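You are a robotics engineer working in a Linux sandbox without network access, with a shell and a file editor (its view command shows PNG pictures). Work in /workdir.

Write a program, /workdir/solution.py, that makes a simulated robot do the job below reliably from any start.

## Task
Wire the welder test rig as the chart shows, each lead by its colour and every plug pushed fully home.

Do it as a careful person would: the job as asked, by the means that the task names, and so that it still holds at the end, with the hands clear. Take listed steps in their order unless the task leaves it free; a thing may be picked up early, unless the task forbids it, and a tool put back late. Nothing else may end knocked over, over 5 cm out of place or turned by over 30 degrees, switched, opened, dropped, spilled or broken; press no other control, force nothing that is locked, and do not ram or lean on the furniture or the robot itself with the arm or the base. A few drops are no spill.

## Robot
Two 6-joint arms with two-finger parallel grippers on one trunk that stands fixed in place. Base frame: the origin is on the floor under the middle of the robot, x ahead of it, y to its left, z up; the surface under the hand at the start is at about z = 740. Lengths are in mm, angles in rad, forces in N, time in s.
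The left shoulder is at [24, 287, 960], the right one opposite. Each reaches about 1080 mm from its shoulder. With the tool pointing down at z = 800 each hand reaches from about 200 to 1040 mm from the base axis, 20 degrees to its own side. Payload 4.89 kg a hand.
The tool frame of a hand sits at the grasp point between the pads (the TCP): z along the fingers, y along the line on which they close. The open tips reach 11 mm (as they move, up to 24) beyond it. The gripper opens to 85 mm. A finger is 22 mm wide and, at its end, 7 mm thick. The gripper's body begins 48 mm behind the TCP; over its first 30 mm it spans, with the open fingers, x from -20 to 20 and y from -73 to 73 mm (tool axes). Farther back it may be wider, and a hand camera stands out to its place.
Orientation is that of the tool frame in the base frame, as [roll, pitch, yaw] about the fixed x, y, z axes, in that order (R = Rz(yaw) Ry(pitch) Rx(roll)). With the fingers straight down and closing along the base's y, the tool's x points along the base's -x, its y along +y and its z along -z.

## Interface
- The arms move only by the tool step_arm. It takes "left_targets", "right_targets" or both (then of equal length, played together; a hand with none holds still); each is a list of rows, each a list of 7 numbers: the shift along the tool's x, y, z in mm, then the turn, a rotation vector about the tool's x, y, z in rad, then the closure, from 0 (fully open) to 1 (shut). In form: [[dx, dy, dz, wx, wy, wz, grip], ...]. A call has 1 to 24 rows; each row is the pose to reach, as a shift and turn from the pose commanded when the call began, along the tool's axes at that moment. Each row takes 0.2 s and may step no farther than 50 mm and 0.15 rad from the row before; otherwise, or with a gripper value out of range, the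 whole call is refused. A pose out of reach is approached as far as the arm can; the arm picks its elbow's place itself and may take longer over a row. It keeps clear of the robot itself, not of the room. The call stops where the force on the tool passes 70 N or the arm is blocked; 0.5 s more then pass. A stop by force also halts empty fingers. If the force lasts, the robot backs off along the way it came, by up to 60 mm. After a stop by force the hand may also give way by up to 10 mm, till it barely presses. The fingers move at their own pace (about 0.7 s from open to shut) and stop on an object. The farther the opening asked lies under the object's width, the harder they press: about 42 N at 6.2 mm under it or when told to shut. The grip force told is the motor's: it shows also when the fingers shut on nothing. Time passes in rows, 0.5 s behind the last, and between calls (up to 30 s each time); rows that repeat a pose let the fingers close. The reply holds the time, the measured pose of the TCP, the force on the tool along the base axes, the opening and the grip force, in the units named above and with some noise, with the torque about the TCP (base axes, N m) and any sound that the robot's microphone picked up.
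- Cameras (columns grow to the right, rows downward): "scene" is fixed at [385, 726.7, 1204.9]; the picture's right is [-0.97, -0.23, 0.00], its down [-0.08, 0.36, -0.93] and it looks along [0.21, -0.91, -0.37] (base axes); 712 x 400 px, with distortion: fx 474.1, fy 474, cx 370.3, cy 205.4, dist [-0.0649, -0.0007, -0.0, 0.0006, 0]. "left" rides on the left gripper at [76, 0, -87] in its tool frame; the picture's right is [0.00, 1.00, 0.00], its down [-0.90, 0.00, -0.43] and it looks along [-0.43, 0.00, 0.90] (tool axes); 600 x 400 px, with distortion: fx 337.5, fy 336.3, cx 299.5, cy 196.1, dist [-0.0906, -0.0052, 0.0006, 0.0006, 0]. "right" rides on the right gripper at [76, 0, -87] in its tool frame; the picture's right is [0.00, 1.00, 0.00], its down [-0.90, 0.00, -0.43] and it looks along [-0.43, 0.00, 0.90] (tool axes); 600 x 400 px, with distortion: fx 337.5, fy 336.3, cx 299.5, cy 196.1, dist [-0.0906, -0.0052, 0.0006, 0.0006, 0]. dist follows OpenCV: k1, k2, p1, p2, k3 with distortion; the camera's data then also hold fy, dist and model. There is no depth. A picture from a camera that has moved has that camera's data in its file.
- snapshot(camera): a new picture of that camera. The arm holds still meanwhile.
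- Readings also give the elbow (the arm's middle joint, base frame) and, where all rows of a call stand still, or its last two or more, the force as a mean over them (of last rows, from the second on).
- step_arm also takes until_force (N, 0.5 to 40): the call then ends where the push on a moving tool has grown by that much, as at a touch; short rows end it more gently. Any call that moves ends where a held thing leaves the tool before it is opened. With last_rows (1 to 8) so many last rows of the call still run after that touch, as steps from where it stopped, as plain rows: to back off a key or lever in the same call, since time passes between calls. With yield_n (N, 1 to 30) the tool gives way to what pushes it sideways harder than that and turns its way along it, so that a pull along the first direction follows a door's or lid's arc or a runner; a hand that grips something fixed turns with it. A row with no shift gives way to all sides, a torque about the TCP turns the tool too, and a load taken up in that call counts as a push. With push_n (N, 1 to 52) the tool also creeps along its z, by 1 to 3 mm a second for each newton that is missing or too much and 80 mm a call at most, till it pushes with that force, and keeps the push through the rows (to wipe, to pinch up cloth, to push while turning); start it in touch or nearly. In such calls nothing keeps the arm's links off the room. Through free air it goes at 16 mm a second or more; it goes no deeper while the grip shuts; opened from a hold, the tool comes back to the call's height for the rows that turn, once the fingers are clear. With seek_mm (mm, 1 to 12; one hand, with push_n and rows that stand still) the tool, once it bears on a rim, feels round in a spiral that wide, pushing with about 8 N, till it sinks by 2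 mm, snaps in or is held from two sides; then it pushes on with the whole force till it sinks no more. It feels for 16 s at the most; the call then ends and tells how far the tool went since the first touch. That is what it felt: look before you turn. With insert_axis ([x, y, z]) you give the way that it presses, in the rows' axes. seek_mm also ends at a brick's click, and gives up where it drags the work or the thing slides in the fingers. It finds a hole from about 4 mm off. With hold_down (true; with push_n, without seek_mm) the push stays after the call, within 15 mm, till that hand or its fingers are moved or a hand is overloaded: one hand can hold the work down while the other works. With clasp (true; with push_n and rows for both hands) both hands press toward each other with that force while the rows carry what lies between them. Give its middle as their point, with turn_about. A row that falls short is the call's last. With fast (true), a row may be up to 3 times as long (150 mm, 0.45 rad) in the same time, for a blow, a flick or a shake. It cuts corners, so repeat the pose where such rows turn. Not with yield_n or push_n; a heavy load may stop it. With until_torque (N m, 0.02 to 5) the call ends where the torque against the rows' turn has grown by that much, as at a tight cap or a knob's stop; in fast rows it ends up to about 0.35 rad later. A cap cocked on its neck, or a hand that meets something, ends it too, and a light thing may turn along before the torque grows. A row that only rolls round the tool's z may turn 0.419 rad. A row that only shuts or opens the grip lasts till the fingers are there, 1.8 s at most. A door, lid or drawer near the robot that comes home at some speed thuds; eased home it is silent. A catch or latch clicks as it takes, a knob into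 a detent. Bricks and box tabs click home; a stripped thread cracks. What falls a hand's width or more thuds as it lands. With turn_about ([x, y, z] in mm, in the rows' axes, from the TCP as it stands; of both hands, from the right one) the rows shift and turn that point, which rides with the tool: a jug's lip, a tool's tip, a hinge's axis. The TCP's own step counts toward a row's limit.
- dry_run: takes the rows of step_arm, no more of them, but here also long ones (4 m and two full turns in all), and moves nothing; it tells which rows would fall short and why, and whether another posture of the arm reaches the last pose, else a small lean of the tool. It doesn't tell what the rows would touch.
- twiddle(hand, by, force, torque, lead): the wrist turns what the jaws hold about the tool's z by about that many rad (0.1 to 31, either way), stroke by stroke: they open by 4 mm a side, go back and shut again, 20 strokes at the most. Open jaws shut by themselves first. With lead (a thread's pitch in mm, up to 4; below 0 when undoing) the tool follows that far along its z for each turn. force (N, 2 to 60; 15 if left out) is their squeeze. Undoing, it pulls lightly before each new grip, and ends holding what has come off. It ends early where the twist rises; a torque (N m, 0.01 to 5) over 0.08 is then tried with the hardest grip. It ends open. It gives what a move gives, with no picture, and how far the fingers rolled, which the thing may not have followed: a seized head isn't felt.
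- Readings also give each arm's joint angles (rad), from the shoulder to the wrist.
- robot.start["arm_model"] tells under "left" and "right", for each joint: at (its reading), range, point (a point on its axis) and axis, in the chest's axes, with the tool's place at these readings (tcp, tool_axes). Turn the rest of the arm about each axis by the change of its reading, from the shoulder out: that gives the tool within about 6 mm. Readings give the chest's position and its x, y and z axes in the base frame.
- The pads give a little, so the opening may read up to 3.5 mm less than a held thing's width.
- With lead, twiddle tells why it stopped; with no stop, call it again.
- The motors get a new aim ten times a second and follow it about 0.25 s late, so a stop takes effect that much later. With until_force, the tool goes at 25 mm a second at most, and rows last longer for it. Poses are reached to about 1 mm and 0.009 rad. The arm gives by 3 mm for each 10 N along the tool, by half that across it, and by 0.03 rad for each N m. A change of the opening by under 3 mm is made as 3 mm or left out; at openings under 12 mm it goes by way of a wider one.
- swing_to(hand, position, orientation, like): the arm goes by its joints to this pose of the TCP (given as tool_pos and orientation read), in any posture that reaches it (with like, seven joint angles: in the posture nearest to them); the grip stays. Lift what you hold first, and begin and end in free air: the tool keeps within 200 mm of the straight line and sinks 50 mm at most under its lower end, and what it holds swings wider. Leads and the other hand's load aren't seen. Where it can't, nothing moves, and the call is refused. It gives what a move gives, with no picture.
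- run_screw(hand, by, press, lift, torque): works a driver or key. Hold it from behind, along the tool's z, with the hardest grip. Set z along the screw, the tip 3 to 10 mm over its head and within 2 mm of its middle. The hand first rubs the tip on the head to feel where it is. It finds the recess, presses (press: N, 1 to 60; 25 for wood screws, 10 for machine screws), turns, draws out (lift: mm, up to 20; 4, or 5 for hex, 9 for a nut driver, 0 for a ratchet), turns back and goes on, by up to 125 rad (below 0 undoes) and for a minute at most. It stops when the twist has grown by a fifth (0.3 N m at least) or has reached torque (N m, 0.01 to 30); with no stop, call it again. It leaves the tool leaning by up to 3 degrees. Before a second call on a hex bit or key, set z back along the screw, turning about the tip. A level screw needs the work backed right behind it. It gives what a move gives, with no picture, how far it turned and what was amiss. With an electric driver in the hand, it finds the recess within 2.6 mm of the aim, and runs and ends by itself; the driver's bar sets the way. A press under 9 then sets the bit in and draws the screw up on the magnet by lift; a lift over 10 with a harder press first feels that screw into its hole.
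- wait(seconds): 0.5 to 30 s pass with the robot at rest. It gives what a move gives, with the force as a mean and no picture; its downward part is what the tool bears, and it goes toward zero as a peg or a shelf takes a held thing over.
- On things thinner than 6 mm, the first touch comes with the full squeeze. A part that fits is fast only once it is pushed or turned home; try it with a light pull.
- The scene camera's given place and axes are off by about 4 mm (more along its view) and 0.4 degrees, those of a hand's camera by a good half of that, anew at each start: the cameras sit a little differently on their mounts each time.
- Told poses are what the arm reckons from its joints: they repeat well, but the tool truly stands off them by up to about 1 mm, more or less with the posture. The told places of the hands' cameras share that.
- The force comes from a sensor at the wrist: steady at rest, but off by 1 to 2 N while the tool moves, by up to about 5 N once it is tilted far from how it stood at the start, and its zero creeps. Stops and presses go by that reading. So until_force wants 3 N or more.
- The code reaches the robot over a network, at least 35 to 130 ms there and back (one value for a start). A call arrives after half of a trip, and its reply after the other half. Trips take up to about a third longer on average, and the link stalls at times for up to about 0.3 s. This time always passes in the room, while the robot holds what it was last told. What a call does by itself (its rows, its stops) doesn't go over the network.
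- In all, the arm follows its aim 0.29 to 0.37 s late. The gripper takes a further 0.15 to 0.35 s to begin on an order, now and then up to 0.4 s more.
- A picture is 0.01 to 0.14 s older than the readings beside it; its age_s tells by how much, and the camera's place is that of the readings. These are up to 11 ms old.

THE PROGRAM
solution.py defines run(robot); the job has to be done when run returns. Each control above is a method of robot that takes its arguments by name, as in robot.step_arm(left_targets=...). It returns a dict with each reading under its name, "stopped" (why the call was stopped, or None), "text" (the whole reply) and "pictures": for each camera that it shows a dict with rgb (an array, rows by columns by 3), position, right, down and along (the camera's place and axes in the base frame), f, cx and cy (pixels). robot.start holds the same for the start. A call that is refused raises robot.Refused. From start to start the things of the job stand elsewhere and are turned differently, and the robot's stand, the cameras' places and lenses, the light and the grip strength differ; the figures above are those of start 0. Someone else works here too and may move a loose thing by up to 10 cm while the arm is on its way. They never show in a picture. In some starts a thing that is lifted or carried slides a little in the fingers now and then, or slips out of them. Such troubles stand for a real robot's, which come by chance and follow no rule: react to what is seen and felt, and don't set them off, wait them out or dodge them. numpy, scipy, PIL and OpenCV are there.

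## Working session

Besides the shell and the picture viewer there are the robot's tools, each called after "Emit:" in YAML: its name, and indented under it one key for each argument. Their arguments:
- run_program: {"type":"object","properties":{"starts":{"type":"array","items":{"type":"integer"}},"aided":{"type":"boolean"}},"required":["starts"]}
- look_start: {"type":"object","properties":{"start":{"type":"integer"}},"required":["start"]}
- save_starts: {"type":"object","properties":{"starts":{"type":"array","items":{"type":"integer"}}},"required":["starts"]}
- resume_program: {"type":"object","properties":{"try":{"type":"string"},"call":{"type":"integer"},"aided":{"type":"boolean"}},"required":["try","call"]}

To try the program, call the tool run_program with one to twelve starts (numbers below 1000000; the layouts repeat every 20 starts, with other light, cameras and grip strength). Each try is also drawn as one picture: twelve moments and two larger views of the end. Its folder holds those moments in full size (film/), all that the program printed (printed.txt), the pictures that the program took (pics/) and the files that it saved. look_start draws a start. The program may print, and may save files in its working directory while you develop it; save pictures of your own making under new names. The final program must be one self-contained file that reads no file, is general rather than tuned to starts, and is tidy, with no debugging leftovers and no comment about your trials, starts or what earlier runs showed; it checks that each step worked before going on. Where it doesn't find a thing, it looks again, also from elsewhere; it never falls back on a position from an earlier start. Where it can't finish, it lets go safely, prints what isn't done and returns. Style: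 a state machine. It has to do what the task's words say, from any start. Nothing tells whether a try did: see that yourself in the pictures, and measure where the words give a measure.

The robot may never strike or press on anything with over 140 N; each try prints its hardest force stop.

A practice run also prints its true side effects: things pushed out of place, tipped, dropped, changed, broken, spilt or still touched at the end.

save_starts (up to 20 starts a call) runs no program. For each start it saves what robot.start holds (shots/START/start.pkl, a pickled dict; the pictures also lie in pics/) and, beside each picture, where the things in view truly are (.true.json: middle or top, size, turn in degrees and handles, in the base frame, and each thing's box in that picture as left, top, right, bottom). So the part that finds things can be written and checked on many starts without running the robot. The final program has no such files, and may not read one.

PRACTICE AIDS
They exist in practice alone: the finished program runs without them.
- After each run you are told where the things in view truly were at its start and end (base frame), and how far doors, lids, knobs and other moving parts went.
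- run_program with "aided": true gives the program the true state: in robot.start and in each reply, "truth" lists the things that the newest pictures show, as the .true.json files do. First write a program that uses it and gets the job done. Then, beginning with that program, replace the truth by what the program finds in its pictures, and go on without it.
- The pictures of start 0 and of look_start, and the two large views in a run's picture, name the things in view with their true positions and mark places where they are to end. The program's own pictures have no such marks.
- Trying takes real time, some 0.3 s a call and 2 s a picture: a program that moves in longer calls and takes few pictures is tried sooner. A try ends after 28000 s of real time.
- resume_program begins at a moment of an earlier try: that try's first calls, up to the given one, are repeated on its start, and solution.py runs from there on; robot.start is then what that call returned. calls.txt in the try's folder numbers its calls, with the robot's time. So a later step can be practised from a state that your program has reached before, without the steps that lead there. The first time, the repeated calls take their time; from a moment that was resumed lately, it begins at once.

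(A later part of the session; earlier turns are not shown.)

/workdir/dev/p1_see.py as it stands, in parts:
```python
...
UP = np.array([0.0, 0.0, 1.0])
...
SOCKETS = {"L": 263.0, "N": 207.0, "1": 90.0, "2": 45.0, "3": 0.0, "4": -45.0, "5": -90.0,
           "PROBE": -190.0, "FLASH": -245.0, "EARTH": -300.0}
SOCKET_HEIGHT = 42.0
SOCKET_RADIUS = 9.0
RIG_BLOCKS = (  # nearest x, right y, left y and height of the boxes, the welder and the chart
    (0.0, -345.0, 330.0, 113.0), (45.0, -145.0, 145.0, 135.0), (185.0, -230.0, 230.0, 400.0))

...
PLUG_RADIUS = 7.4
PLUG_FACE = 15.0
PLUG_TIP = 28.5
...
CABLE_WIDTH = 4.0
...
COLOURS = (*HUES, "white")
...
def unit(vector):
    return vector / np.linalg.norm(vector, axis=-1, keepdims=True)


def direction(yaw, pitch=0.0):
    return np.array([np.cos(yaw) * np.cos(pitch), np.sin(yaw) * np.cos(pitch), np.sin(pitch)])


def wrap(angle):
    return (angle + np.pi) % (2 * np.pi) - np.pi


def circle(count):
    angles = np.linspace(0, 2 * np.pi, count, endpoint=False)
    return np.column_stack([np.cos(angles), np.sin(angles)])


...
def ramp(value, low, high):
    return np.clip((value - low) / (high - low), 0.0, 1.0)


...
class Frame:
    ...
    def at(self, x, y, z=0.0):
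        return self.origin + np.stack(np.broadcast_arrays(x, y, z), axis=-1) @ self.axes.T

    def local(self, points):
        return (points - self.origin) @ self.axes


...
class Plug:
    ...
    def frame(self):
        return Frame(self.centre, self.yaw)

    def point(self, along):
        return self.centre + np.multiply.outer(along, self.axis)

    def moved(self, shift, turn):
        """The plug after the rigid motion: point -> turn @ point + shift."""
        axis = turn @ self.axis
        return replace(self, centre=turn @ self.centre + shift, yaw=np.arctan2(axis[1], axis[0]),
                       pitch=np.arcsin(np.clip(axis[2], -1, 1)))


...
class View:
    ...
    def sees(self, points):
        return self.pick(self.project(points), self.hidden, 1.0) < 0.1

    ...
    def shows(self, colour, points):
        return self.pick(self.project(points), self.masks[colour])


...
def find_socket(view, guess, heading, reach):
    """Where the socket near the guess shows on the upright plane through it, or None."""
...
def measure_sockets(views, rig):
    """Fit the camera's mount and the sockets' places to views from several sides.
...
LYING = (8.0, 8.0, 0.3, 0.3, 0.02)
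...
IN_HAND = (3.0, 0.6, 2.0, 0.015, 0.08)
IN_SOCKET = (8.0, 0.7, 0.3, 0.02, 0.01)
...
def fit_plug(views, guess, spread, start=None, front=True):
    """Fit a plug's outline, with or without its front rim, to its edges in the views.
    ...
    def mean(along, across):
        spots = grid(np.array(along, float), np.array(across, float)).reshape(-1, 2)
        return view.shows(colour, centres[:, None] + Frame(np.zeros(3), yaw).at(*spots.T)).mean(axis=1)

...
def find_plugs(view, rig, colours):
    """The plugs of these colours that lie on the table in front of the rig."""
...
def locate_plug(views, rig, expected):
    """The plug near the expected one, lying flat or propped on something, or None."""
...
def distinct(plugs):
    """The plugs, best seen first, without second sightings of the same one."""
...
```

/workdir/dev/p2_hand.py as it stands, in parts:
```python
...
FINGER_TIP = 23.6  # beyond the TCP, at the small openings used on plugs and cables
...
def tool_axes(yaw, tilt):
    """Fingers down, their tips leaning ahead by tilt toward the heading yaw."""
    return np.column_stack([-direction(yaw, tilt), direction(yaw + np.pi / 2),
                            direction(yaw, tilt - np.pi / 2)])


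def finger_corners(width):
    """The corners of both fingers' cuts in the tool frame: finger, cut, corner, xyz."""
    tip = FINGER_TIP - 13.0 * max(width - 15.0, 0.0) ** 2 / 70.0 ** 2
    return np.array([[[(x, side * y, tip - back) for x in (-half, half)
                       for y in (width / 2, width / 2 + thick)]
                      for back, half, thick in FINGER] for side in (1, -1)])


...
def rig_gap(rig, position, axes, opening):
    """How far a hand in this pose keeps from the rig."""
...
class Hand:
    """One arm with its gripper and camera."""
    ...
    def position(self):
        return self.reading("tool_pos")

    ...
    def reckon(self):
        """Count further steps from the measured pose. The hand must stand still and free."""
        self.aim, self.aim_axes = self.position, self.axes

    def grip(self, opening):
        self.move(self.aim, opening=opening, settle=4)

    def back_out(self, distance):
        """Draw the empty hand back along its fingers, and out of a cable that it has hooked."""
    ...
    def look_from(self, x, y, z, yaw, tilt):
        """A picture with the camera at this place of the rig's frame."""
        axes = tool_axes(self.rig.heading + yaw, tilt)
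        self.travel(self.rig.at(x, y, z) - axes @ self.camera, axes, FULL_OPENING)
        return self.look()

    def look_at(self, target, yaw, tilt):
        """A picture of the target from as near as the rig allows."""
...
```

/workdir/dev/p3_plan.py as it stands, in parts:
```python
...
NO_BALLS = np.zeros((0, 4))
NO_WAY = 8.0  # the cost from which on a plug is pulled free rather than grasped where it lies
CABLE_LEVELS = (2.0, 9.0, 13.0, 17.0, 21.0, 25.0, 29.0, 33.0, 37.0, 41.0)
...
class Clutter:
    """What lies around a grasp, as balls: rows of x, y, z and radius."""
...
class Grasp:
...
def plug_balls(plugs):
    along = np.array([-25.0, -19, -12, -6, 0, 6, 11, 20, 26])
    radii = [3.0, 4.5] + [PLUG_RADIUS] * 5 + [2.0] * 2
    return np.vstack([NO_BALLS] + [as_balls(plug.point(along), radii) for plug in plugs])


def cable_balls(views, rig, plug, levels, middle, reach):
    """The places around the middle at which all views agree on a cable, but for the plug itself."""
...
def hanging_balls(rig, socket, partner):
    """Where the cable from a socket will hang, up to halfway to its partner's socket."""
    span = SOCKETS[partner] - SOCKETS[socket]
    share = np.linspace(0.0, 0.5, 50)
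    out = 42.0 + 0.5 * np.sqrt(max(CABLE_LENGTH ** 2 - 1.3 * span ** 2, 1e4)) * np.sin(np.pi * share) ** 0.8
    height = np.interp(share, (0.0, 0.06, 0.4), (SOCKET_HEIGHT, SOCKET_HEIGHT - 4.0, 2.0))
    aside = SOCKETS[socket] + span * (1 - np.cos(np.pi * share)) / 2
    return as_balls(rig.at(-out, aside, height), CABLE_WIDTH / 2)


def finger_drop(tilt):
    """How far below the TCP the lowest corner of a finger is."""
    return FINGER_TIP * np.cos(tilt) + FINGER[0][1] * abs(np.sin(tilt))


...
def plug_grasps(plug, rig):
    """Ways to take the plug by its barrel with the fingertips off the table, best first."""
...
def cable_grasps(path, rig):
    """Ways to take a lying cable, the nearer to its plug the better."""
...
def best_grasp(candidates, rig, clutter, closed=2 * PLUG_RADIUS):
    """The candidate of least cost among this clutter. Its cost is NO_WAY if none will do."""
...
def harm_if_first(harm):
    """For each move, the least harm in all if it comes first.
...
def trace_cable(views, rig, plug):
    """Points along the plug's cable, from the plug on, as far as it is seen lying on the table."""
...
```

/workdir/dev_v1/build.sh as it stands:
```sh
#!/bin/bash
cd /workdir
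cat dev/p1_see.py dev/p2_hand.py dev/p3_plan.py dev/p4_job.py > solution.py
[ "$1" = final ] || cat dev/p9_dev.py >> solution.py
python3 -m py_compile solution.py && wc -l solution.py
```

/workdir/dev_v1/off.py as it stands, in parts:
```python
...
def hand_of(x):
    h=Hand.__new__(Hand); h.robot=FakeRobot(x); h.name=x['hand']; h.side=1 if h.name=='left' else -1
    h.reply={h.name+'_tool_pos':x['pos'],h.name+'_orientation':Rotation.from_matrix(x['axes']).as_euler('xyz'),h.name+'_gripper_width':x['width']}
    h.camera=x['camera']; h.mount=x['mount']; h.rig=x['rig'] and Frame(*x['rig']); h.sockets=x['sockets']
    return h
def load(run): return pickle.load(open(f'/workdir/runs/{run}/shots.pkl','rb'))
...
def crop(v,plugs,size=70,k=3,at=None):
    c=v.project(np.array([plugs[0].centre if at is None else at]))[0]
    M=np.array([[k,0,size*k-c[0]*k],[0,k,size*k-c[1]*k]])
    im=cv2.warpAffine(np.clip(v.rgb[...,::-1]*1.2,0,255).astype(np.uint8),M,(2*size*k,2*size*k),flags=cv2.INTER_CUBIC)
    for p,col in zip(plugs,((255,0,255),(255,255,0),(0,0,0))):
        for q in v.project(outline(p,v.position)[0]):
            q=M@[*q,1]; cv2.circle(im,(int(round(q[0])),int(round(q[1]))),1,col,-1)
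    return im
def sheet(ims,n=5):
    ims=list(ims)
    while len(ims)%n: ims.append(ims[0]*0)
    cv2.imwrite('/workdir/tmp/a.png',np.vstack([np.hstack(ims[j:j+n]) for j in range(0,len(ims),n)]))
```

View /workdir/tmp/a.png

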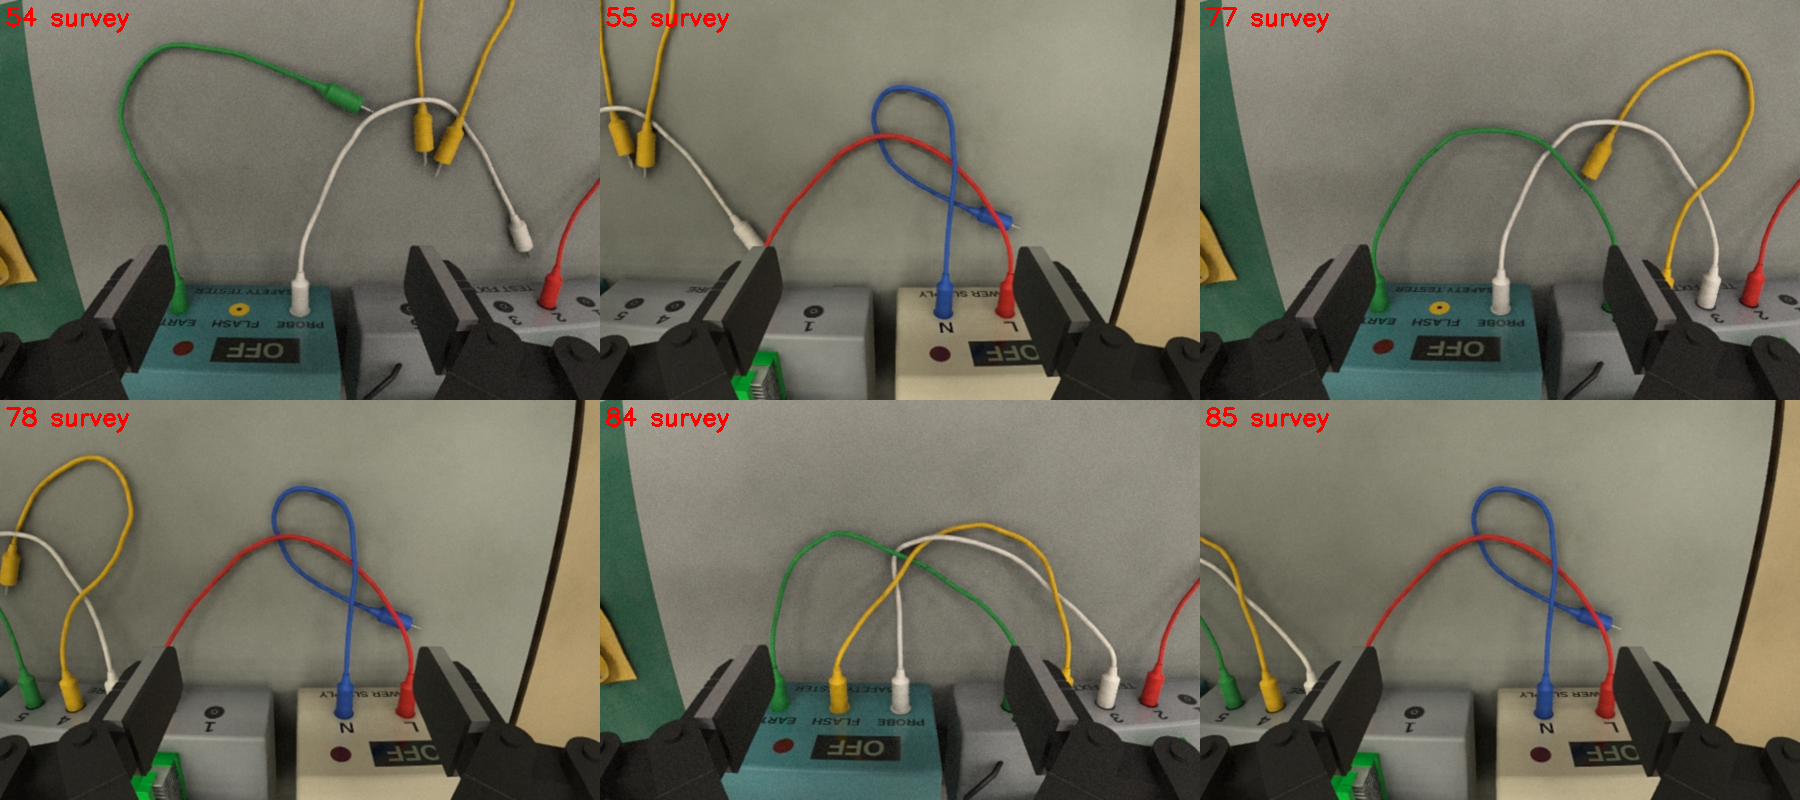

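```bash
cd /workdir && python3 - <<'EOF'
s=open('dev/p3_plan.py').read()
s=s.replace('''    aside = SOCKETS[socket] + span * (1 - np.cos(np.pi * share)) / 2
''','''    aside = SOCKETS[socket] + span * (0.35 * share + 0.65 * np.sin(np.pi * share / 2) ** 2)
''')
s+='''

def best_pull(plug, path, grip, rig, clutter):
    """The shift of a grip on the cable's path after which the plug will be easiest to take."""
    path = path[:np.argmin(np.linalg.norm(path - grip, axis=1)) + 1]
    away = unit(path[-1] - path[-3])
    pulls = []
    for turn, length in itertools.product((0.0, 0.7, -0.7), (40, 60, 80, 100, 130)):
        way = -direction(rig.heading + turn)
        track = np.vstack([plug.point(np.arange(1.0, -24.0, -4.0)), path,
                           path[-1] + np.outer(np.arange(4.0, 170.0, 4.0), way)])
        centre, tail = track[length // 4], track[length // 4 + 10]
        pulled = Plug(plug.colour, np.append(centre[:2], rig.origin[2] + PLUG_RADIUS),
                      np.arctan2(*(centre - tail)[1::-1]))
        overhang = max(TABLE_EDGE + 20.0 - rig.local(path[-1] + length * way)[0], 0.0)
        cost = best_grasp(plug_grasps(pulled, rig), rig, clutter).cost
        pulls.append((cost + 0.02 * length - 1.5 * way @ away + 0.2 * overhang, length * way))
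    return min(pulls, key=lambda pull: pull[0])[1]
'''
open('dev/p3_plan.py','w').write(s)
s=open('dev/p1_see.py').read()
s=s.replace('''SOCKET_RADIUS = 9.0
''','''SOCKET_RADIUS = 9.0
TABLE_EDGE = -325.0
''')
open('dev/p1_see.py','w').write(s)
s=open('dev/p2_hand.py').read()
s+='''
    def look_around(self, target):
        """Pictures of the target from above and from both sides."""
        return [self.look_at(target, yaw, tilt) for yaw, tilt in ((0.0, -0.3), (0.65, 0.2), (-0.65, 0.2))]
'''
open('dev/p2_hand.py','w').write(s)
EOF
cat > dev/p4_job.py <<'EOF'


# ---------------------------------------------------------------- the job

CARRY_HEIGHT = 64.0  # of a carried plug over the table, clear of the seated ones
HOVER = 22.0  # between pin and socket while aiming
PUSH_LIMIT = 52.0
MOST_STATES = 400


class State(Enum):
    FIND_RIG = auto()
    CALIBRATE = auto()
    READ_CHART = auto()
    SURVEY = auto()
    CHOOSE = auto()
    INSPECT = auto()
    PULL_FREE = auto()
    GRASP = auto()
    CARRY = auto()
    AIM = auto()
    ENTER = auto()
    PUSH = auto()
    RELEASE = auto()
    REGRIP = auto()
    PUT_DOWN = auto()
    VERIFY = auto()
    FINISH = auto()


@dataclass
class Move:
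    """A plug and the socket that it is to go into."""
    plug: Plug
    socket: str
    cost: float = 0.0  # of getting hold of the plug
    harm: float = 0.0  # to the other moves if this one comes first
    grasp: Grasp = None  # known once the plug has been inspected


class Job:
    """The state machine. Each state is the method of its name and returns the next state."""

    def __init__(self, robot):
        self.left, self.right = self.hands = Hand(robot, "left"), Hand(robot, "right")
        self.chart = {}  # the colour of each socket's plug
        self.filled = set()  # the sockets that hold their plug
        self.regrips = dict.fromkeys(SOCKETS, 0)
        self.not_home = set()  # filled sockets whose plug won't go further in
        self.moves = []
        self.failures = []  # the plugs, as they lay, at which an attempt came to nothing
        self.hand, self.move = self.left, None  # the hand at work and its move
        self.held = None  # the plug between its fingers, in the tool frame
        self.mouth = None  # where that plug's pin is to enter
        self.rest = None  # the force on the hand before the pin touches

    def run(self):
        state = State.FIND_RIG
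        for _ in range(MOST_STATES):
            if state is State.FINISH:
                break
            state = getattr(self, state.name.lower())()
        self.finish()

    # ------------------------------------------------------------ helpers

    def take_hand(self, *places):
        """Work with the hand on the side of these places, and park the other."""
        self.hand = self.left if np.mean(places, axis=0)[1] > 0 else self.right
        (self.right if self.hand is self.left else self.left).park()

    def sockets_for(self, colour):
        return [socket for socket in SOCKETS if self.chart[socket] == colour]

    def partner(self, socket):
        return next(other for other in self.sockets_for(self.chart[socket]) if other != socket)

    def home(self, socket):
        """A plug as it stands when it is home in the socket."""
        heading = self.hand.rig.heading
        return Plug(self.chart[socket], self.hand.sockets[socket] - PLUG_FACE * direction(heading), heading)

    def clutter(self, move, cables):
        return Clutter(plug_balls(map(self.home, self.filled)),
                       plug_balls(other.plug for other in self.moves if other is not move), cables)

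    def failed(self, plug):
        """What earlier failures at this plug add to its cost."""
        return 0.45 * NO_WAY * sum(other.colour == plug.colour
                                   and np.linalg.norm(other.centre - plug.centre) < 10
                                   for other in self.failures)

    def give_up_attempt(self):
        """Let go, take the hand out from among the cables and look afresh."""
        self.failures.append(self.move.plug)
        self.let_go(100.0)
        return State.SURVEY

    def let_go(self, distance):
        self.held = None
        if self.hand.opening < 10.0:
            self.hand.grip(self.hand.width + 8.0)
        self.hand.back_out(distance)

    def holding(self):
        return 2 * PLUG_RADIUS - 2.0 < self.hand.width < 2 * PLUG_RADIUS + 1.0

    def in_hand(self):
        return self.held.moved(self.hand.position, self.hand.axes)

    def note_hold(self, plug):
        """Keep where the plug is in the closed fingers, which centre and align it."""
        held = plug.moved(-self.hand.position @ self.hand.axes, self.hand.axes.T)
        self.held = replace(held, centre=held.centre * [1, 0, 1], yaw=np.pi)

    def bring(self, tip, **options):
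        """Put the held plug's tip at a place, level and square to the rig."""
        axes = tool_axes(self.hand.rig.heading, np.clip(self.held.pitch, 0.15, 0.65))
        return self.hand.move(tip - axes @ self.held.point(PLUG_TIP), axes, **options)

    def depth(self):
        """How far the held plug's pin is in its socket."""
        return (self.in_hand().point(PLUG_TIP) - self.mouth) @ direction(self.hand.rig.heading)

    def descend(self, grasp):
        """Lower the open fingers into the grasp, or onto a cable that lies under them."""
        hand, down = self.hand, grasp.axes[:, 2]
        rest = hand.force
        if not hand.move(grasp.position - 7.0 * down, grasp.axes, stride=5.0, until_force=6.0):
            return False
        if np.linalg.norm(hand.force - rest) < 2.0:
            hand.reckon()
        for short in (3.0, 0.0):
            hand.move(grasp.position - short * down, grasp.axes, stride=2.5)
            if (hand.force - rest)[2] > 3.5:
                hand.move(hand.position - 0.6 * down)
                break
        return hand.position[2] - grasp.position[2] < 5.5

    def standoff(self, socket, view):
        """How far the plug in this socket stands off from home, or None if none shows."""
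        home = self.home(socket)
        fits = [fit_plug([view], home, IN_SOCKET, replace(home, centre=home.point(-out)), front=False)
                for out in (0.0, 5.0, 10.0)]
        plug = max(fits, key=lambda fit: fit.support)
        return (home.centre - plug.centre) @ home.axis if plug.support > 0.5 else None

    def check_socket(self, socket, view, tolerance):
        """Note what the socket holds. Returns the state that puts it right, or None."""
        standoff = self.standoff(socket, view)
        for yaw, tilt in ((0.0, 0.0), (0.5 * self.hand.side, 0.25)):
            if standoff is None or standoff > tolerance:
                standoff = self.standoff(socket, self.hand.look_at(self.home(socket).centre, yaw, tilt))
        if standoff is None:
            self.filled.discard(socket)
            return State.SURVEY
        self.filled.add(socket)
        self.not_home.discard(socket)
        if standoff > tolerance and self.regrips[socket] < 3:
            home = self.home(socket)
            self.move = Move(replace(home, centre=home.point(-standoff)), socket)
            return State.REGRIP
        if standoff > 2.0:
            self.not_home.add(socket)
        return None

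    # ------------------------------------------------------------ getting to know the rig

    def find_rig(self):
        for x, y, z, tilt in ((480, 240, 1000, 0.55), (420, 300, 1060, 0.6), (540, 200, 1040, 0.4)):
            for hand in (self.right, self.left):
                hand.move(np.array([x, hand.side * y - 40.0, z]), tool_axes(0.0, tilt), settle=1)
            rig = find_rig([hand.look() for hand in self.hands])
            if rig:
                self.left.rig = self.right.rig = rig
                return State.CALIBRATE
        print("The rig was not found.")
        return State.FINISH

    def calibrate(self):
        for hand, other, middle in ((self.right, self.left, -150), (self.left, self.right, 130)):
            other.park()
            views = []
            for shift in (0, 25, -25):
                views += [hand.look_from(x + shift, middle + y + shift, z, yaw, tilt)
                          for x, y, z, yaw, tilt in (
                              (-230, 0, 210, 0.0, 0.5), (-190, 110, 160, -0.6, 0.5),
                              (-215, 0, 100, 0.0, 0.85), (-190, -110, 160, 0.6, 0.5),
                              (-160, 0, 175, 0.0, 0.1))]
                measured = measure_sockets(views, hand.rig)
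                if measured:
                    hand.mount, hand.rig, hand.sockets = measured
                    break
            else:
                print("The sockets could not be measured.")
                return State.FINISH
        return State.READ_CHART

    def read_chart(self):
        readings = []
        for x, y, z, tilt in ((-160, 0, 290, 1.13), (-120, 30, 270, 1.13), (-200, 40, 310, 1.13),
                              (-140, -40, 300, 1.05), (-100, 0, 320, 1.0), (-180, 80, 260, 1.2)):
            reading = read_chart(self.left.look_from(x, y, z, 0.0, tilt), self.left.rig)
            if reading and reading in readings:
                self.chart = reading
                print("Chart:", ", ".join(f"{socket} {colour}" for socket, colour in reading.items()))
                return State.SURVEY
            readings.append(reading)
        print("The chart could not be read.")
        return State.FINISH

    # ------------------------------------------------------------ choosing a plug

    def survey(self):
        """Find the loose plugs, and give each its socket: the left one the left, so no lead loops."""
        if len(self.filled) == len(SOCKETS):
            return State.VERIFY
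        wanted = {colour: [socket for socket in self.sockets_for(colour) if socket not in self.filled]
                  for colour in COLOURS}
        views, plugs, rig = [], [], self.hand.rig
        for x, y, z, yaw, tilt in ((-185, 180, 330, 0.0, -0.1), (-270, 150, 200, 0.0, 0.25),
                                   (-290, 300, 330, 0.0, -0.25), (-230, 220, 190, -0.6, 0.25)):
            for hand in sorted(self.hands, key=lambda hand: hand is not self.hand):
                views.append(hand.look_from(x, hand.side * y - 15, z, hand.side * yaw, tilt))
                plugs = distinct(plugs + find_plugs(views[-1], hand.rig, filter(wanted.get, COLOURS)))
            self.moves = []
            for colour, sockets in wanted.items():
                found = [plug for plug in plugs if plug.colour == colour][:len(sockets)]
                found.sort(key=lambda plug: -rig.local(plug.centre)[1])
                if len(found) == 1:
                    sockets = sorted(sockets, key=lambda s: abs(SOCKETS[s] - rig.local(found[0].centre)[1]))
                self.moves += map(Move, found, sockets)
            if len(self.moves) + len(self.filled) == len(SOCKETS):
                break
        if not self.moves:
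            print("No further plug was found.")
            return State.FINISH
        self.weigh_moves(views)
        return State.CHOOSE

    def weigh_moves(self, views):
        """Estimate how hard each plug is to take, and how each move would hinder the others."""
        rig, harm = self.hand.rig, np.zeros((len(self.moves),) * 2)
        for i, move in enumerate(self.moves):
            plug, candidates = move.plug, plug_grasps(move.plug, rig)
            view = max(views, key=lambda view: unit(view.position - plug.centre)[2]
                       * view.sees(plug.point(np.array([-25.0, 20.0]))).all())
            cables = cable_balls([view], rig, plug, CABLE_LEVELS[:1], plug.centre, 36.0)
            move.cost = best_grasp(candidates, rig, self.clutter(move, cables)).cost
            for j, first in enumerate(self.moves):
                if first.plug.colour != plug.colour:
                    hanging = hanging_balls(rig, first.socket, self.partner(first.socket))
                    distance = np.linalg.norm(hanging[:, :2] - plug.centre[:2], axis=1).min()
                    harm[i, j] = 0.4 * NO_WAY * ramp(distance, 45.0, 15.0)
                    if np.linalg.norm(self.home(first.socket).centre - plug.centre) < 100.0:
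                        seated = Clutter(plug_balls([self.home(first.socket)]), NO_BALLS, NO_BALLS)
                        harm[i, j] += (best_grasp(candidates, rig, seated).cost - best_grasp(
                            candidates, rig, Clutter(NO_BALLS, NO_BALLS, NO_BALLS)).cost)
                elif first is not move:
                    tail = plug.frame.local(self.home(first.socket).point(-40.0))
                    clearance = tail[1] * np.sign(SOCKETS[first.socket] - SOCKETS[move.socket])
                    harm[i, j] = (2.0 * NO_WAY * ramp(clearance, 70.0, 10.0)
                                  + 2.0 * ramp(np.linalg.norm(tail), 200.0, 320.0))
        for move, total in zip(self.moves, harm_if_first(harm)):
            move.harm = total + (0.0 if self.partner(move.socket) in self.filled else 1.0)

    def choose(self):
        move = self.move = min(self.moves, key=lambda move: move.harm + move.cost + self.failed(move.plug))
        if self.failed(move.plug) > 3 * NO_WAY:
            print("No plug can be taken any more.")
            return State.FINISH
        self.take_hand(move.plug.centre, self.hand.sockets[move.socket])
        if move.grasp is None:
            return State.INSPECT
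        return State.GRASP if move.cost + self.failed(move.plug) < NO_WAY else State.PULL_FREE

    def inspect(self):
        """Measure the chosen plug and the cables around it from close by, and plan its grasp."""
        move, rig = self.move, self.hand.rig
        views = self.hand.look_around(move.plug.centre)
        plug = locate_plug(views, rig, move.plug)
        if plug is None:
            self.failures.append(move.plug)
            return State.PULL_FREE if self.failed(move.plug) > NO_WAY else State.SURVEY
        cables = cable_balls(views, rig, plug, CABLE_LEVELS, plug.centre, 56.0)
        move.plug = plug
        move.grasp = best_grasp(plug_grasps(plug, rig), rig, self.clutter(move, cables))
        move.cost = move.grasp.cost - 1.0 * (move.grasp.cost < NO_WAY)
        return State.CHOOSE

    # ------------------------------------------------------------ getting hold of it

    def pull_free(self):
        """Draw a plug that can't be taken where it lies into the open by its cable."""
        hand, rig, plug = self.hand, self.hand.rig, self.move.plug
        middle = plug.point(-80.0)
        views = hand.look_around(middle)
        path = trace_cable(views, rig, plug)
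        cables = cable_balls(views, rig, plug, CABLE_LEVELS, middle, 130.0)
        own = np.linalg.norm((cables[:, None, :3] - path) * [1, 1, 0.5], axis=2).min(axis=1) < 6.0
        clutter = self.clutter(self.move, cables[~own])
        grasp = best_grasp(cable_grasps(path, rig), rig, clutter, CABLE_WIDTH)
        self.failures.append(plug)
        if grasp.cost >= NO_WAY or not hand.travel(grasp.position - 90.0 * grasp.axes[:, 2],
                                                   grasp.axes, grasp.opening):
            return State.SURVEY
        if self.descend(grasp):
            hand.grip(0.0)
            if 1.0 < hand.width < 1.5 * CABLE_WIDTH:
                pull = best_pull(plug, path, grasp.position, rig, clutter)
                hand.move(hand.aim + 6.0 * UP, stride=6.0)
                hand.move(hand.aim + pull, stride=5.0, until_force=5.0)
        self.let_go(100.0)
        return State.SURVEY

    def grasp(self):
        hand, plug, grasp = self.hand, self.move.plug, self.move.grasp
        if not hand.travel(grasp.position - 70.0 * grasp.axes[:, 2], grasp.axes, grasp.opening):
            return self.give_up_attempt()
        seen = fit_plug([hand.look()], plug, LYING)
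        if seen.support < 0.3 or np.linalg.norm(seen.centre - plug.centre) > 3.5:
            self.failures.append(plug)
            return State.SURVEY
        if not self.descend(grasp):
            return self.give_up_attempt()
        hand.grip(0.0)
        if hand.width > 2 * PLUG_RADIUS + 1.0 and hand.position[2] + 3.5 < plug.centre[2] + FINGER_TIP:
            hand.grip(max(grasp.opening, hand.width + 4.0))
            hand.move(hand.aim - 3.5 * grasp.axes[:, 2])
            hand.grip(0.0)
        if not self.holding():
            return self.give_up_attempt()
        self.note_hold(plug)
        return State.CARRY

    # ------------------------------------------------------------ plugging it in

    def carry(self):
        """Draw the plug back from under what is near it, lift it and bring it before its socket."""
        hand, rig, plug = self.hand, self.hand.rig, self.in_hand()
        x, _, z = rig.local(plug.centre)
        near_rig = x > -80.0
        back = (-80.0 - x) * rig.axes[:, 0] if near_rig else np.zeros(3)
        back = back - (8.0 if near_rig else 18.0) * plug.axis * (plug.axis @ rig.axes[:, 0] > -0.3)
        start, mouth = hand.aim, hand.sockets[self.move.socket]
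        over = mouth + (CARRY_HEIGHT - SOCKET_HEIGHT) * UP
        gently = dict(stride=10.0, until_force=8.0)
        went = (hand.move(start + 4.0 * UP, stride=4.0)
                and hand.move(start + back + 12.0 * UP, **gently)
                and hand.move(start + back + (CARRY_HEIGHT - z) * UP, **gently))
        if went and self.holding():
            self.bring(over - 50.0 * rig.axes[:, 0], **gently)
        went = (went and self.holding() and self.bring(over - 30.0 * rig.axes[:, 0], **gently)
                and self.bring(mouth - HOVER * rig.axes[:, 0], **gently))
        if not self.holding():
            print(f"A {plug.colour} plug slipped out of the fingers.")
            return self.give_up_attempt()
        return State.AIM if went else State.PUT_DOWN

    def aim(self):
        """See the socket and how the plug now sits in the fingers, in one picture."""
        hand, rig, expected = self.hand, self.hand.rig, self.in_hand()
        view = hand.look()
        plug = fit_plug([view], expected, IN_HAND)
        if plug.support < 0.65:
            starts = [replace(expected, centre=expected.frame.at(ahead, 0.0, up), pitch=pitch)
                      for ahead, up, pitch in itertools.product((-5, 0, 5), (-3, 0), (-0.3, 0.0, 0.3))]
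            plug = max([plug] + [fit_plug([view], start, IN_HAND) for start in starts],
                       key=lambda fit: fit.support)
        if plug.support < 0.4:
            return State.PUT_DOWN
        aside = (plug.point(PLUG_TIP) - expected.point(PLUG_TIP)) @ rig.axes[:, 1]
        self.note_hold(plug)
        if not 0.05 < self.held.pitch < 0.75:
            return State.PUT_DOWN
        self.mouth = hand.sockets[self.move.socket]
        seen = find_socket(view, self.mouth, rig.heading, 4.0)
        if seen is not None and np.linalg.norm(seen - self.mouth) < 2.5:
            self.mouth = seen - 0.5 * aside * rig.axes[:, 1]
        return State.ENTER

    def enter(self):
        """Feel the pin into the socket, trying the places around the aim in turn."""
        hand, axes = self.hand, self.hand.rig.axes
        for aside, up in ((0, 0), (0, 2.5), (0, -2.5), (0, 5), (0, -5), (2.5, 0), (-2.5, 0)):
            mouth = self.mouth + axes @ [0.0, aside, up]
            self.bring(mouth - 5.0 * axes[:, 0], stride=8.0, settle=1)
            hand.reckon()
            self.rest, touched = hand.force, np.inf
            for ahead in np.arange(0.0, 13.0, 2.0):
                self.bring(mouth + ahead * axes[:, 0], stride=3.0)
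                push, depth = (self.rest - hand.force) @ axes[:, 0], self.depth()
                if push > 2.5:
                    touched = min(touched, depth)
                if push > 9.0 or depth > 7.0:
                    break
            if not self.holding():
                return self.give_up_attempt()
            if depth > 7.0 or depth > max(3.0, touched + 1.5):
                return State.PUSH
            self.bring(mouth - 5.0 * axes[:, 0], stride=8.0)
        return State.PUT_DOWN

    def push(self):
        """Push till the plug has snapped in and bears on the socket, giving way sideways."""
        hand, inward = self.hand, self.hand.rig.axes[:, 0]
        hand.heard, since_snap = "", 0
        for _ in range(24):
            force = hand.force - self.rest
            push = -force @ inward
            since_snap += "snap" in hand.heard
            if (since_snap > 2 or push > PUSH_LIMIT or not self.holding()
                    or rig_gap(hand.rig, hand.position, hand.axes, hand.width) < -0.5):
                break
            hand.move(hand.aim + 1.8 * inward + 0.08 * (force + push * inward))
        hand.move(hand.aim + 0.3 * ((hand.force - self.rest) @ inward) * inward, stride=3.0)
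        return State.RELEASE

    def release(self):
        hand, socket = self.hand, self.move.socket
        self.let_go(55.0)
        snapped = "snap" in hand.heard and "pop" not in hand.heard
        remedy = self.check_socket(socket, hand.look(), 2.0 if snapped else 0.7)
        if remedy is State.SURVEY:
            self.failures.append(self.move.plug)
        elif remedy is None:
            print(f"A {self.chart[socket]} plug is in {socket}.")
            self.failures = []
        return remedy or State.SURVEY

    def regrip(self):
        """Take a plug that stands off in its socket anew, to push it home."""
        hand, plug = self.hand, self.move.plug
        self.regrips[self.move.socket] += 1
        axes = tool_axes(plug.yaw, 0.26)
        grasp = Grasp(plug.point(-4.0) - 15.0 * axes[:, 2], axes, 24.0, 0.0)
        hand.travel(grasp.position - 55.0 * axes[:, 2], axes, grasp.opening)
        self.rest, hand.heard = hand.force, ""
        if self.descend(grasp):
            hand.grip(0.0)
        if not self.holding():
            return State.RELEASE
        self.note_hold(plug)
        return State.PUSH

    def put_down(self):
        """Lay the held plug on the table, away from the rig."""
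        hand, rig = self.hand, self.hand.rig
        hand.move(hand.aim + 2.0 * hand.force, stride=5.0, until_force=7.0)
        x = rig.local(self.in_hand().centre)[0]
        hand.move(hand.aim - max(x + 100.0, 0.0) * rig.axes[:, 0], stride=10.0, until_force=7.0)
        height = hand.aim[2] - finger_drop(np.arccos(-hand.aim_axes[2, 2])) - rig.origin[2]
        hand.move(hand.aim - (height - 4.0) * UP, stride=4.0, until_force=5.0)
        return self.give_up_attempt()

    # ------------------------------------------------------------ the end

    def verify(self):
        """Look at every plug once more, since later work may have pulled at it."""
        sockets = list(SOCKETS)
        for group in (sockets[:2], sockets[2:4], sockets[4:7], sockets[7:]):
            middle = np.mean([self.home(socket).centre for socket in group], axis=0)
            self.take_hand(middle)
            view = self.hand.look_at(middle, 0.0, 0.1)
            for socket in group:
                remedy = self.check_socket(socket, view, 2.0)
                if remedy:
                    return remedy
        return State.FINISH

    def finish(self):
        if self.held:
            self.put_down()
        for hand in self.hands:
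            if hand.rig:
                hand.park()
        undone = [socket for socket in SOCKETS if socket not in self.filled - self.not_home]
        print("No plug is home in: " + ", ".join(undone) if undone else "The rig is wired as the chart shows.")


def run(robot):
    Job(robot).run()
EOF
cat > dev/p9_dev.py <<'EOF'


# ================================================================ dev hooks
import pickle, time
np.set_printoptions(precision=1, suppress=True, linewidth=200)
LOG = open('log.txt', 'w')
SHOTS = []
CUR = {}
def log(*a):
    print(*a, file=LOG, flush=True)
def ps(p):
    return 'None' if p is None else f"{p.colour}{p.centre} y{np.degrees(p.yaw):.0f} p{np.degrees(p.pitch):.1f} s{p.support:.2f}"

class Spy:
    def __init__(self, robot):
        self.robot, self.start, self.n, self.Refused = robot, robot.start, 0, robot.Refused
        self.t = 0
    def __getattr__(self, name):
        f = getattr(self.robot, name)
        def call(**k):
            r = f(**k); self.n += 1
            self.last = r
            if name == 'step_arm':
                self.t = r['time_s']
                h = 'left' if 'left_targets' in k else 'right'
                heard = [l for l in r['text'].splitlines() if l.startswith('heard')]
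                if CUR.get('state') in ('grasp', 'carry', 'enter', 'push', 'release', 'regrip', 'put_down', 'pull_free', 'aim') or r['stopped'] or heard:
                    j = CUR['job']
                    d = f"d={j.depth():.1f}" if j.held is not None and j.mouth is not None and CUR['state'] in ('enter', 'push') else ''
                    log(f"      #{self.n} {h[0]} {np.array(r[h+'_tool_pos'])} F{np.array(r[h+'_contact_force'])} w{r[h+'_gripper_width']} {d}", ('STOP ' + r['stopped'][:130]) if r['stopped'] else '', heard or '')
            return r
        return call

def tup(p): return p and (p.colour, p.centre, p.yaw, p.pitch)
_look = Hand.look
def look(self):
    v = _look(self)
    r = self.robot.last
    j = CUR['job']
    SHOTS.append(dict(hand=self.name, pic=r['pictures'][self.name], pos=self.position, axes=self.axes, width=self.width, camera=self.camera,
                      mount=self.mount, rig=self.rig and (self.rig.origin, self.rig.heading), sockets=self.sockets, state=CUR['state'], call=self.robot.n,
                      truth=r.get('truth'), socket=j.move and j.move.socket, seated=set(j.filled), plug=j.move and tup(j.move.plug), held=tup(j.held),
                      moves=[(tup(m.plug), m.socket) for m in j.moves]))
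    log(f"    shot {len(SHOTS)-1} call {self.robot.n} {self.name}")
    return v
Hand.look = look
_travel = Hand.travel
def travel(self, position, axes, opening):
    r = _travel(self, position, axes, opening)
    if not r: log('    TRAVEL short', self.name, position, self.position, self.robot.last['text'][-300:].replace('\n', ' | ') if False else '')
    return r
Hand.travel = travel

def hook(name):
    f = getattr(Job, name)
    def g(self):
        CUR['state'], CUR['job'] = name, self
        t = time.process_time(); spy = self.left.robot; n0 = len(SHOTS)
        log(f"{name} call {spy.n} t={spy.t:.0f} shot={n0}")
        before = self.held
        r = f(self)
        if name == 'survey' and r is not State.VERIFY:
            rig = self.left.rig
            log('   ', len(SHOTS) - n0, 'views', ' '.join(f"{m.socket}:{m.plug.colour[0]}({rig.local(m.plug.centre)[0]:.0f},{rig.local(m.plug.centre)[1]:.0f},{np.degrees(wrap(m.plug.yaw)):.0f})={m.cost:.1f}+{m.harm:.1f}" for m in self.moves))
        if name == 'calibrate':
            for h in self.hands: log('   ', h.name, h.rig and h.rig.origin, h.mount[:3], np.degrees(h.mount[3:]))
        if name == 'choose': log('   ', self.hand.name, self.move.socket)
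        if name == 'inspect':
            m = self.move
            log('   ', m.socket, ps(m.plug), f"cost {m.cost:.1f}", f"open {m.grasp.opening} tilt {np.degrees(np.arccos(-m.grasp.axes[2,2])):.0f} local {m.plug.frame.local(m.grasp.position)}" if m.grasp and m.grasp.axes is not None else '')
        if name == 'aim' and self.held: log('    held', ps(before), '->', ps(self.held), 'mouth', self.mouth - self.hand.sockets[self.move.socket] if r is State.ENTER else '')
        log(f"  -> {r and r.name} cpu {time.process_time()-t:.1f}")
        return r
    setattr(Job, name, g)
for s in State: hook(s.name.lower())

_so = Job.standoff
def standoff(self, socket, view):
    r = _so(self, socket, view); log('    standoff', socket, r and round(r, 1)); return r
Job.standoff = standoff

def run(robot):
    t = time.time()
    try:
        Job(Spy(robot)).run()
    finally:
        log('real', time.time() - t)
        pickle.dump(SHOTS, open('shots.pkl', 'wb'))
EOF
dev/build.sh; cat > dev/t9.py <<'EOF'
exec(open('/workdir/dev/off.py').read())
S=load('009_start1')
chart=dict(zip(SOCKETS,'red blue blue red white yellow green white yellow green'.split()))
class H(Hand):
    def park(s): pass
def job_for(i):
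    xs=S[i:i+2]; j=Job.__new__(Job); hs={x['hand']:hand_of(x) for x in xs}
    for h in hs.values():
        h.look_from=(lambda h: lambda *a: h.look())(h); h.park=lambda:None
    j.left,j.right=j.hands=hs['left'],hs['right']; j.hand=j.left; j.chart=chart; j.filled=set(xs[0]['seated']); j.failures=[]
    return j
for i,x in enumerate(S):
    if x['state']=='survey' and S[i-1]['state']!='survey':
        j=job_for(i); t=time.time(); j.survey(); rig=j.left.rig
        print(i,round(time.time()-t,1),' '.join(f"{m.socket}:{m.plug.colour[0]}({rig.local(m.plug.centre)[0]:.0f},{rig.local(m.plug.centre)[1]:.0f},{np.degrees(wrap(m.plug.yaw)):.0f})={m.cost:.1f}+{m.harm:.1f}" for m in j.moves))
for i,x in enumerate(S):
    if x['state']=='inspect' and S[i-1]['state']!='inspect':
        ys=[y for y in S[i:i+3] if y['state'] in('inspect','grasp')]
        hs=[hand_of(y) for y in ys]; vs=[h.look() for h in hs]; e=Plug(*x['plug']); rig=hs[0].rig; t=time.time()
        p=locate_plug(vs,rig,e); c=cable_balls(vs,rig,p,CABLE_LEVELS,p.centre,56.); g=best_grasp(plug_grasps(p,rig),rig,Clutter(NO_BALLS,NO_BALLS,c))
        path=trace_cable(vs,rig,p)
        cg=best_grasp(cable_grasps(path,rig),rig,Clutter(NO_BALLS,NO_BALLS,NO_BALLS),4)
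        print(i,ps(p),len(c),np.histogram(c[:,2]-740,[0,5,15,25,50])[0],round(g.cost,1),g.opening,len(path),cg.position is not None and best_pull(p,path,cg.position,rig,Clutter(NO_BALLS,NO_BALLS,c)),round(time.time()-t,1))
EOF
python3 dev/t9.py
```

```text
1452 solution.py
14 1.5 L:r(-133,172,6)=0.0+7.7 2:r(-125,86,6)=0.0+7.4 4:y(-163,4,3)=2.7+18.4 FLASH:y(-156,-82,5)=1.2+4.6 5:g(-194,-157,11)=0.0+5.2 EARTH:g(-178,-240,11)=0.0+4.6 N:b(-109,350,13)=0.5+22.1 1:b(-90,266,12)=0.0+7.8 3:w(-54,28,4)=1.1+10.9 PROBE:w(-52,-57,3)=1.4+6.9
21 1.4 2:r(-118,91,-45)=0.0+6.5 4:y(-163,4,4)=2.8+18.4 FLASH:y(-156,-82,5)=1.2+4.6 5:g(-194,-157,11)=0.0+5.3 EARTH:g(-178,-240,11)=0.0+4.6 N:b(-109,350,13)=0.5+19.5 1:b(-91,265,13)=2.3+7.8 3:w(-54,28,4)=1.1+10.8 PROBE:w(-51,-57,3)=1.3+6.9
28 1.1 4:y(-163,4,4)=2.8+18.3 FLASH:y(-156,-82,5)=2.2+4.5 5:g(-194,-157,11)=0.0+5.2 EARTH:g(-178,-240,11)=0.0+4.6 N:b(-108,351,13)=0.6+19.4 1:b(-90,266,12)=1.2+4.5 3:w(-55,28,4)=1.1+10.9 PROBE:w(-51,-57,3)=1.4+6.9
35 1.2 4:y(-163,4,3)=2.8+20.4 FLASH:y(-156,-82,5)=2.3+6.7 5:g(-183,-154,65)=0.0+4.3 N:b(-108,350,12)=0.3+20.2 1:b(-90,265,12)=1.2+5.3 3:w(-55,28,4)=1.1+11.5 PROBE:w(-51,-58,3)=1.4+7.8
42 1.3 4:y(-163,4,3)=2.8+19.2 FLASH:y(-156,-82,5)=2.0+5.6 5:g(-182,-154,65)=0.0+3.1 1:b(-79,254,68)=1.2+3.1 3:w(-54,28,4)=1.1+10.4 PROBE:w(-51,-57,3)=1.4+6.6
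47 1.3 4:y(-163,4,4)=2.8+19.3 FLASH:y(-155,-82,5)=2.0+5.6 5:g(-182,-155,66)=0.0+3.1 1:b(-77,255,69)=2.3+3.1 3:w(-54,28,4)=1.1+10.4 PROBE:w(-51,-57,3)=1.3+6.6
54 1.2 4:y(-144,-61,-16)=8.0+15.3 FLASH:y(-154,-85,9)=2.2+3.2 5:g(-182,-155,66)=0.0+0.1 1:b(-77,255,69)=2.3+0.1 3:w(-56,24,31)=0.0+6.5
61 1.0 4:y(-144,-61,-16)=7.9+13.4 FLASH:y(-154,-85,10)=2.3+1.1 1:b(-78,255,70)=2.1+0.1 3:w(-56,24,31)=0.0+6.5
68 0.8 4:y(-112,-62,-37)=1.6+6.1 FLASH:y(-132,-88,-6)=0.3+1.0 1:b(-77,254,69)=2.3+0.0
77 0.7 FLASH:y(-127,-106,-25)=0.0+0.0 1:b(-77,254,69)=2.3+0.0
84 0.4 1:b(-77,254,69)=2.3+0.0
89 0.3 1:b(-118,132,25)=2.3+0.0
No further plug was found.
94 1.5 
16 r[612.1 102.1 746.9] y6 p-0.7 s1.00 38 [20 18  0  0] 0.0 28.0 17 [-80.  -0.  -0.] 1.9
23 r[627.   21.9 746.8] y-46 p0.2 s0.92 105 [41 32 26  6] 0.0 28.0 45 [-61.   51.8  -0. ] 2.0
30 g[ 566.7 -309.9  747.1] y11 p-1.1 s0.95 37 [14 16  0  7] 0.0 28.0 20 [-60.    0.2  -0. ] 2.1
37 b[635.9 279.4 747.8] y12 p-1.1 s0.99 44 [17 27  0  0] 0.0 28.0 20 [-80.  -0.  -0.] 2.0
44 w[689.3 -41.5 747.1] y3 p-1.6 s0.97 662 [ 12  27 140 483] 8.0 0.0 20 [-80.    0.3  -0. ] 2.2
49 w[ 694.5 -127.5  747.1] y3 p-2.3 s1.00 28 [ 9 19  0  0] 0.0 28.0 22 [-60.    0.2  -0. ] 2.0
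56 g[ 561.7 -223.7  749.4] y66 p1.7 s0.75 243 [ 16  88 126  13] 0.0 28.0 45 [-61.4 -51.3  -0. ] 1.8
63 w[688.  -45.1 747.5] y30 p-2.2 s0.95 520 [ 17  39  85 379] 0.3 28.0 45 [-61.4 -51.3  -0. ] 2.1
70 y[ 612.  -157.   746.9] y-6 p-0.1 s0.87 1559 [205 575 547 232] 8.0 0.0 16 [-80.    0.3  -0. ] 2.1
79 y[ 618.1 -176.8  746.8] y-25 p-0.2 s0.87 466 [ 46 166 165  89] 0.1 28.0 45 [-61.   51.8  -0. ] 2.1
86 b[666.9 184.7 747.7] y69 p-0.5 s0.83 519 [ 21  32  87 379] 8.0 0.0 45 [-76.5 -64.4  -0. ] 2.4
91 b[624.9  63.6 754.1] y25 p1.4 s0.69 575 [144 191 136 104] 8.0 0.0 5 False 1.5
```

```bash
cd /workdir && cat > dev/t10.py <<'EOF'
exec(open('/workdir/dev/off.py').read())
S=load(sys.argv[1]); ims=[]
for i in eval(sys.argv[2]):
    x=S[i]; ys=S[i:i+3]
    hs=[hand_of(y) for y in ys]; vs=[h.look() for h in hs]; e=Plug(*x['plug']); rig=hs[0].rig
    p=locate_plug(vs,rig,e) or e; c=cable_balls(vs,rig,p,CABLE_LEVELS,p.centre,56.)
    g=best_grasp(plug_grasps(p,rig),rig,Clutter(NO_BALLS,NO_BALLS,c)); print(i,ps(p),g.cost,g.opening)
    for v in vs: ims.append(crop(v,[p],100,2))
    top=np.full((400,400,3),60,np.uint8)
    f=lambda q: (int(200+(q[1]-p.centre[1])*3),int(200+(q[0]-p.centre[0])*3))
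    for b in plug_balls([p]): cv2.circle(top,f(b),int(b[3]*3),(255,255,255),1)
    for b in c[np.argsort(c[:,2])]:
        cv2.circle(top,f(b),2,[int(k) for k in cv2.applyColorMap(np.uint8([[min((b[2]-740)*6,255)]]),cv2.COLORMAP_JET)[0,0]],-1)
    if g.position is not None:
        for fg in g.position+finger_corners(g.opening)[:,0]@g.axes.T: cv2.polylines(top,[np.array([f(q) for q in fg[[0,1,3,2]]])],True,(0,255,0))
    cv2.putText(top,str(i),(5,25),0,0.8,(255,255,255),2); ims.append(top)
sheet(ims,4)
EOF
python3 dev/t10.py 009_start1 "[44,56,70,86]"
```

```text
44 w[689.3 -41.5 747.1] y3 p-1.6 s0.97 8.0 0.0
56 g[ 561.7 -223.7  749.4] y66 p1.7 s0.75 0.0 28.0
70 y[ 612.  -157.   746.9] y-6 p-0.1 s0.87 8.0 0.0
86 b[666.9 184.7 747.7] y69 p-0.5 s0.83 8.0 0.0
```

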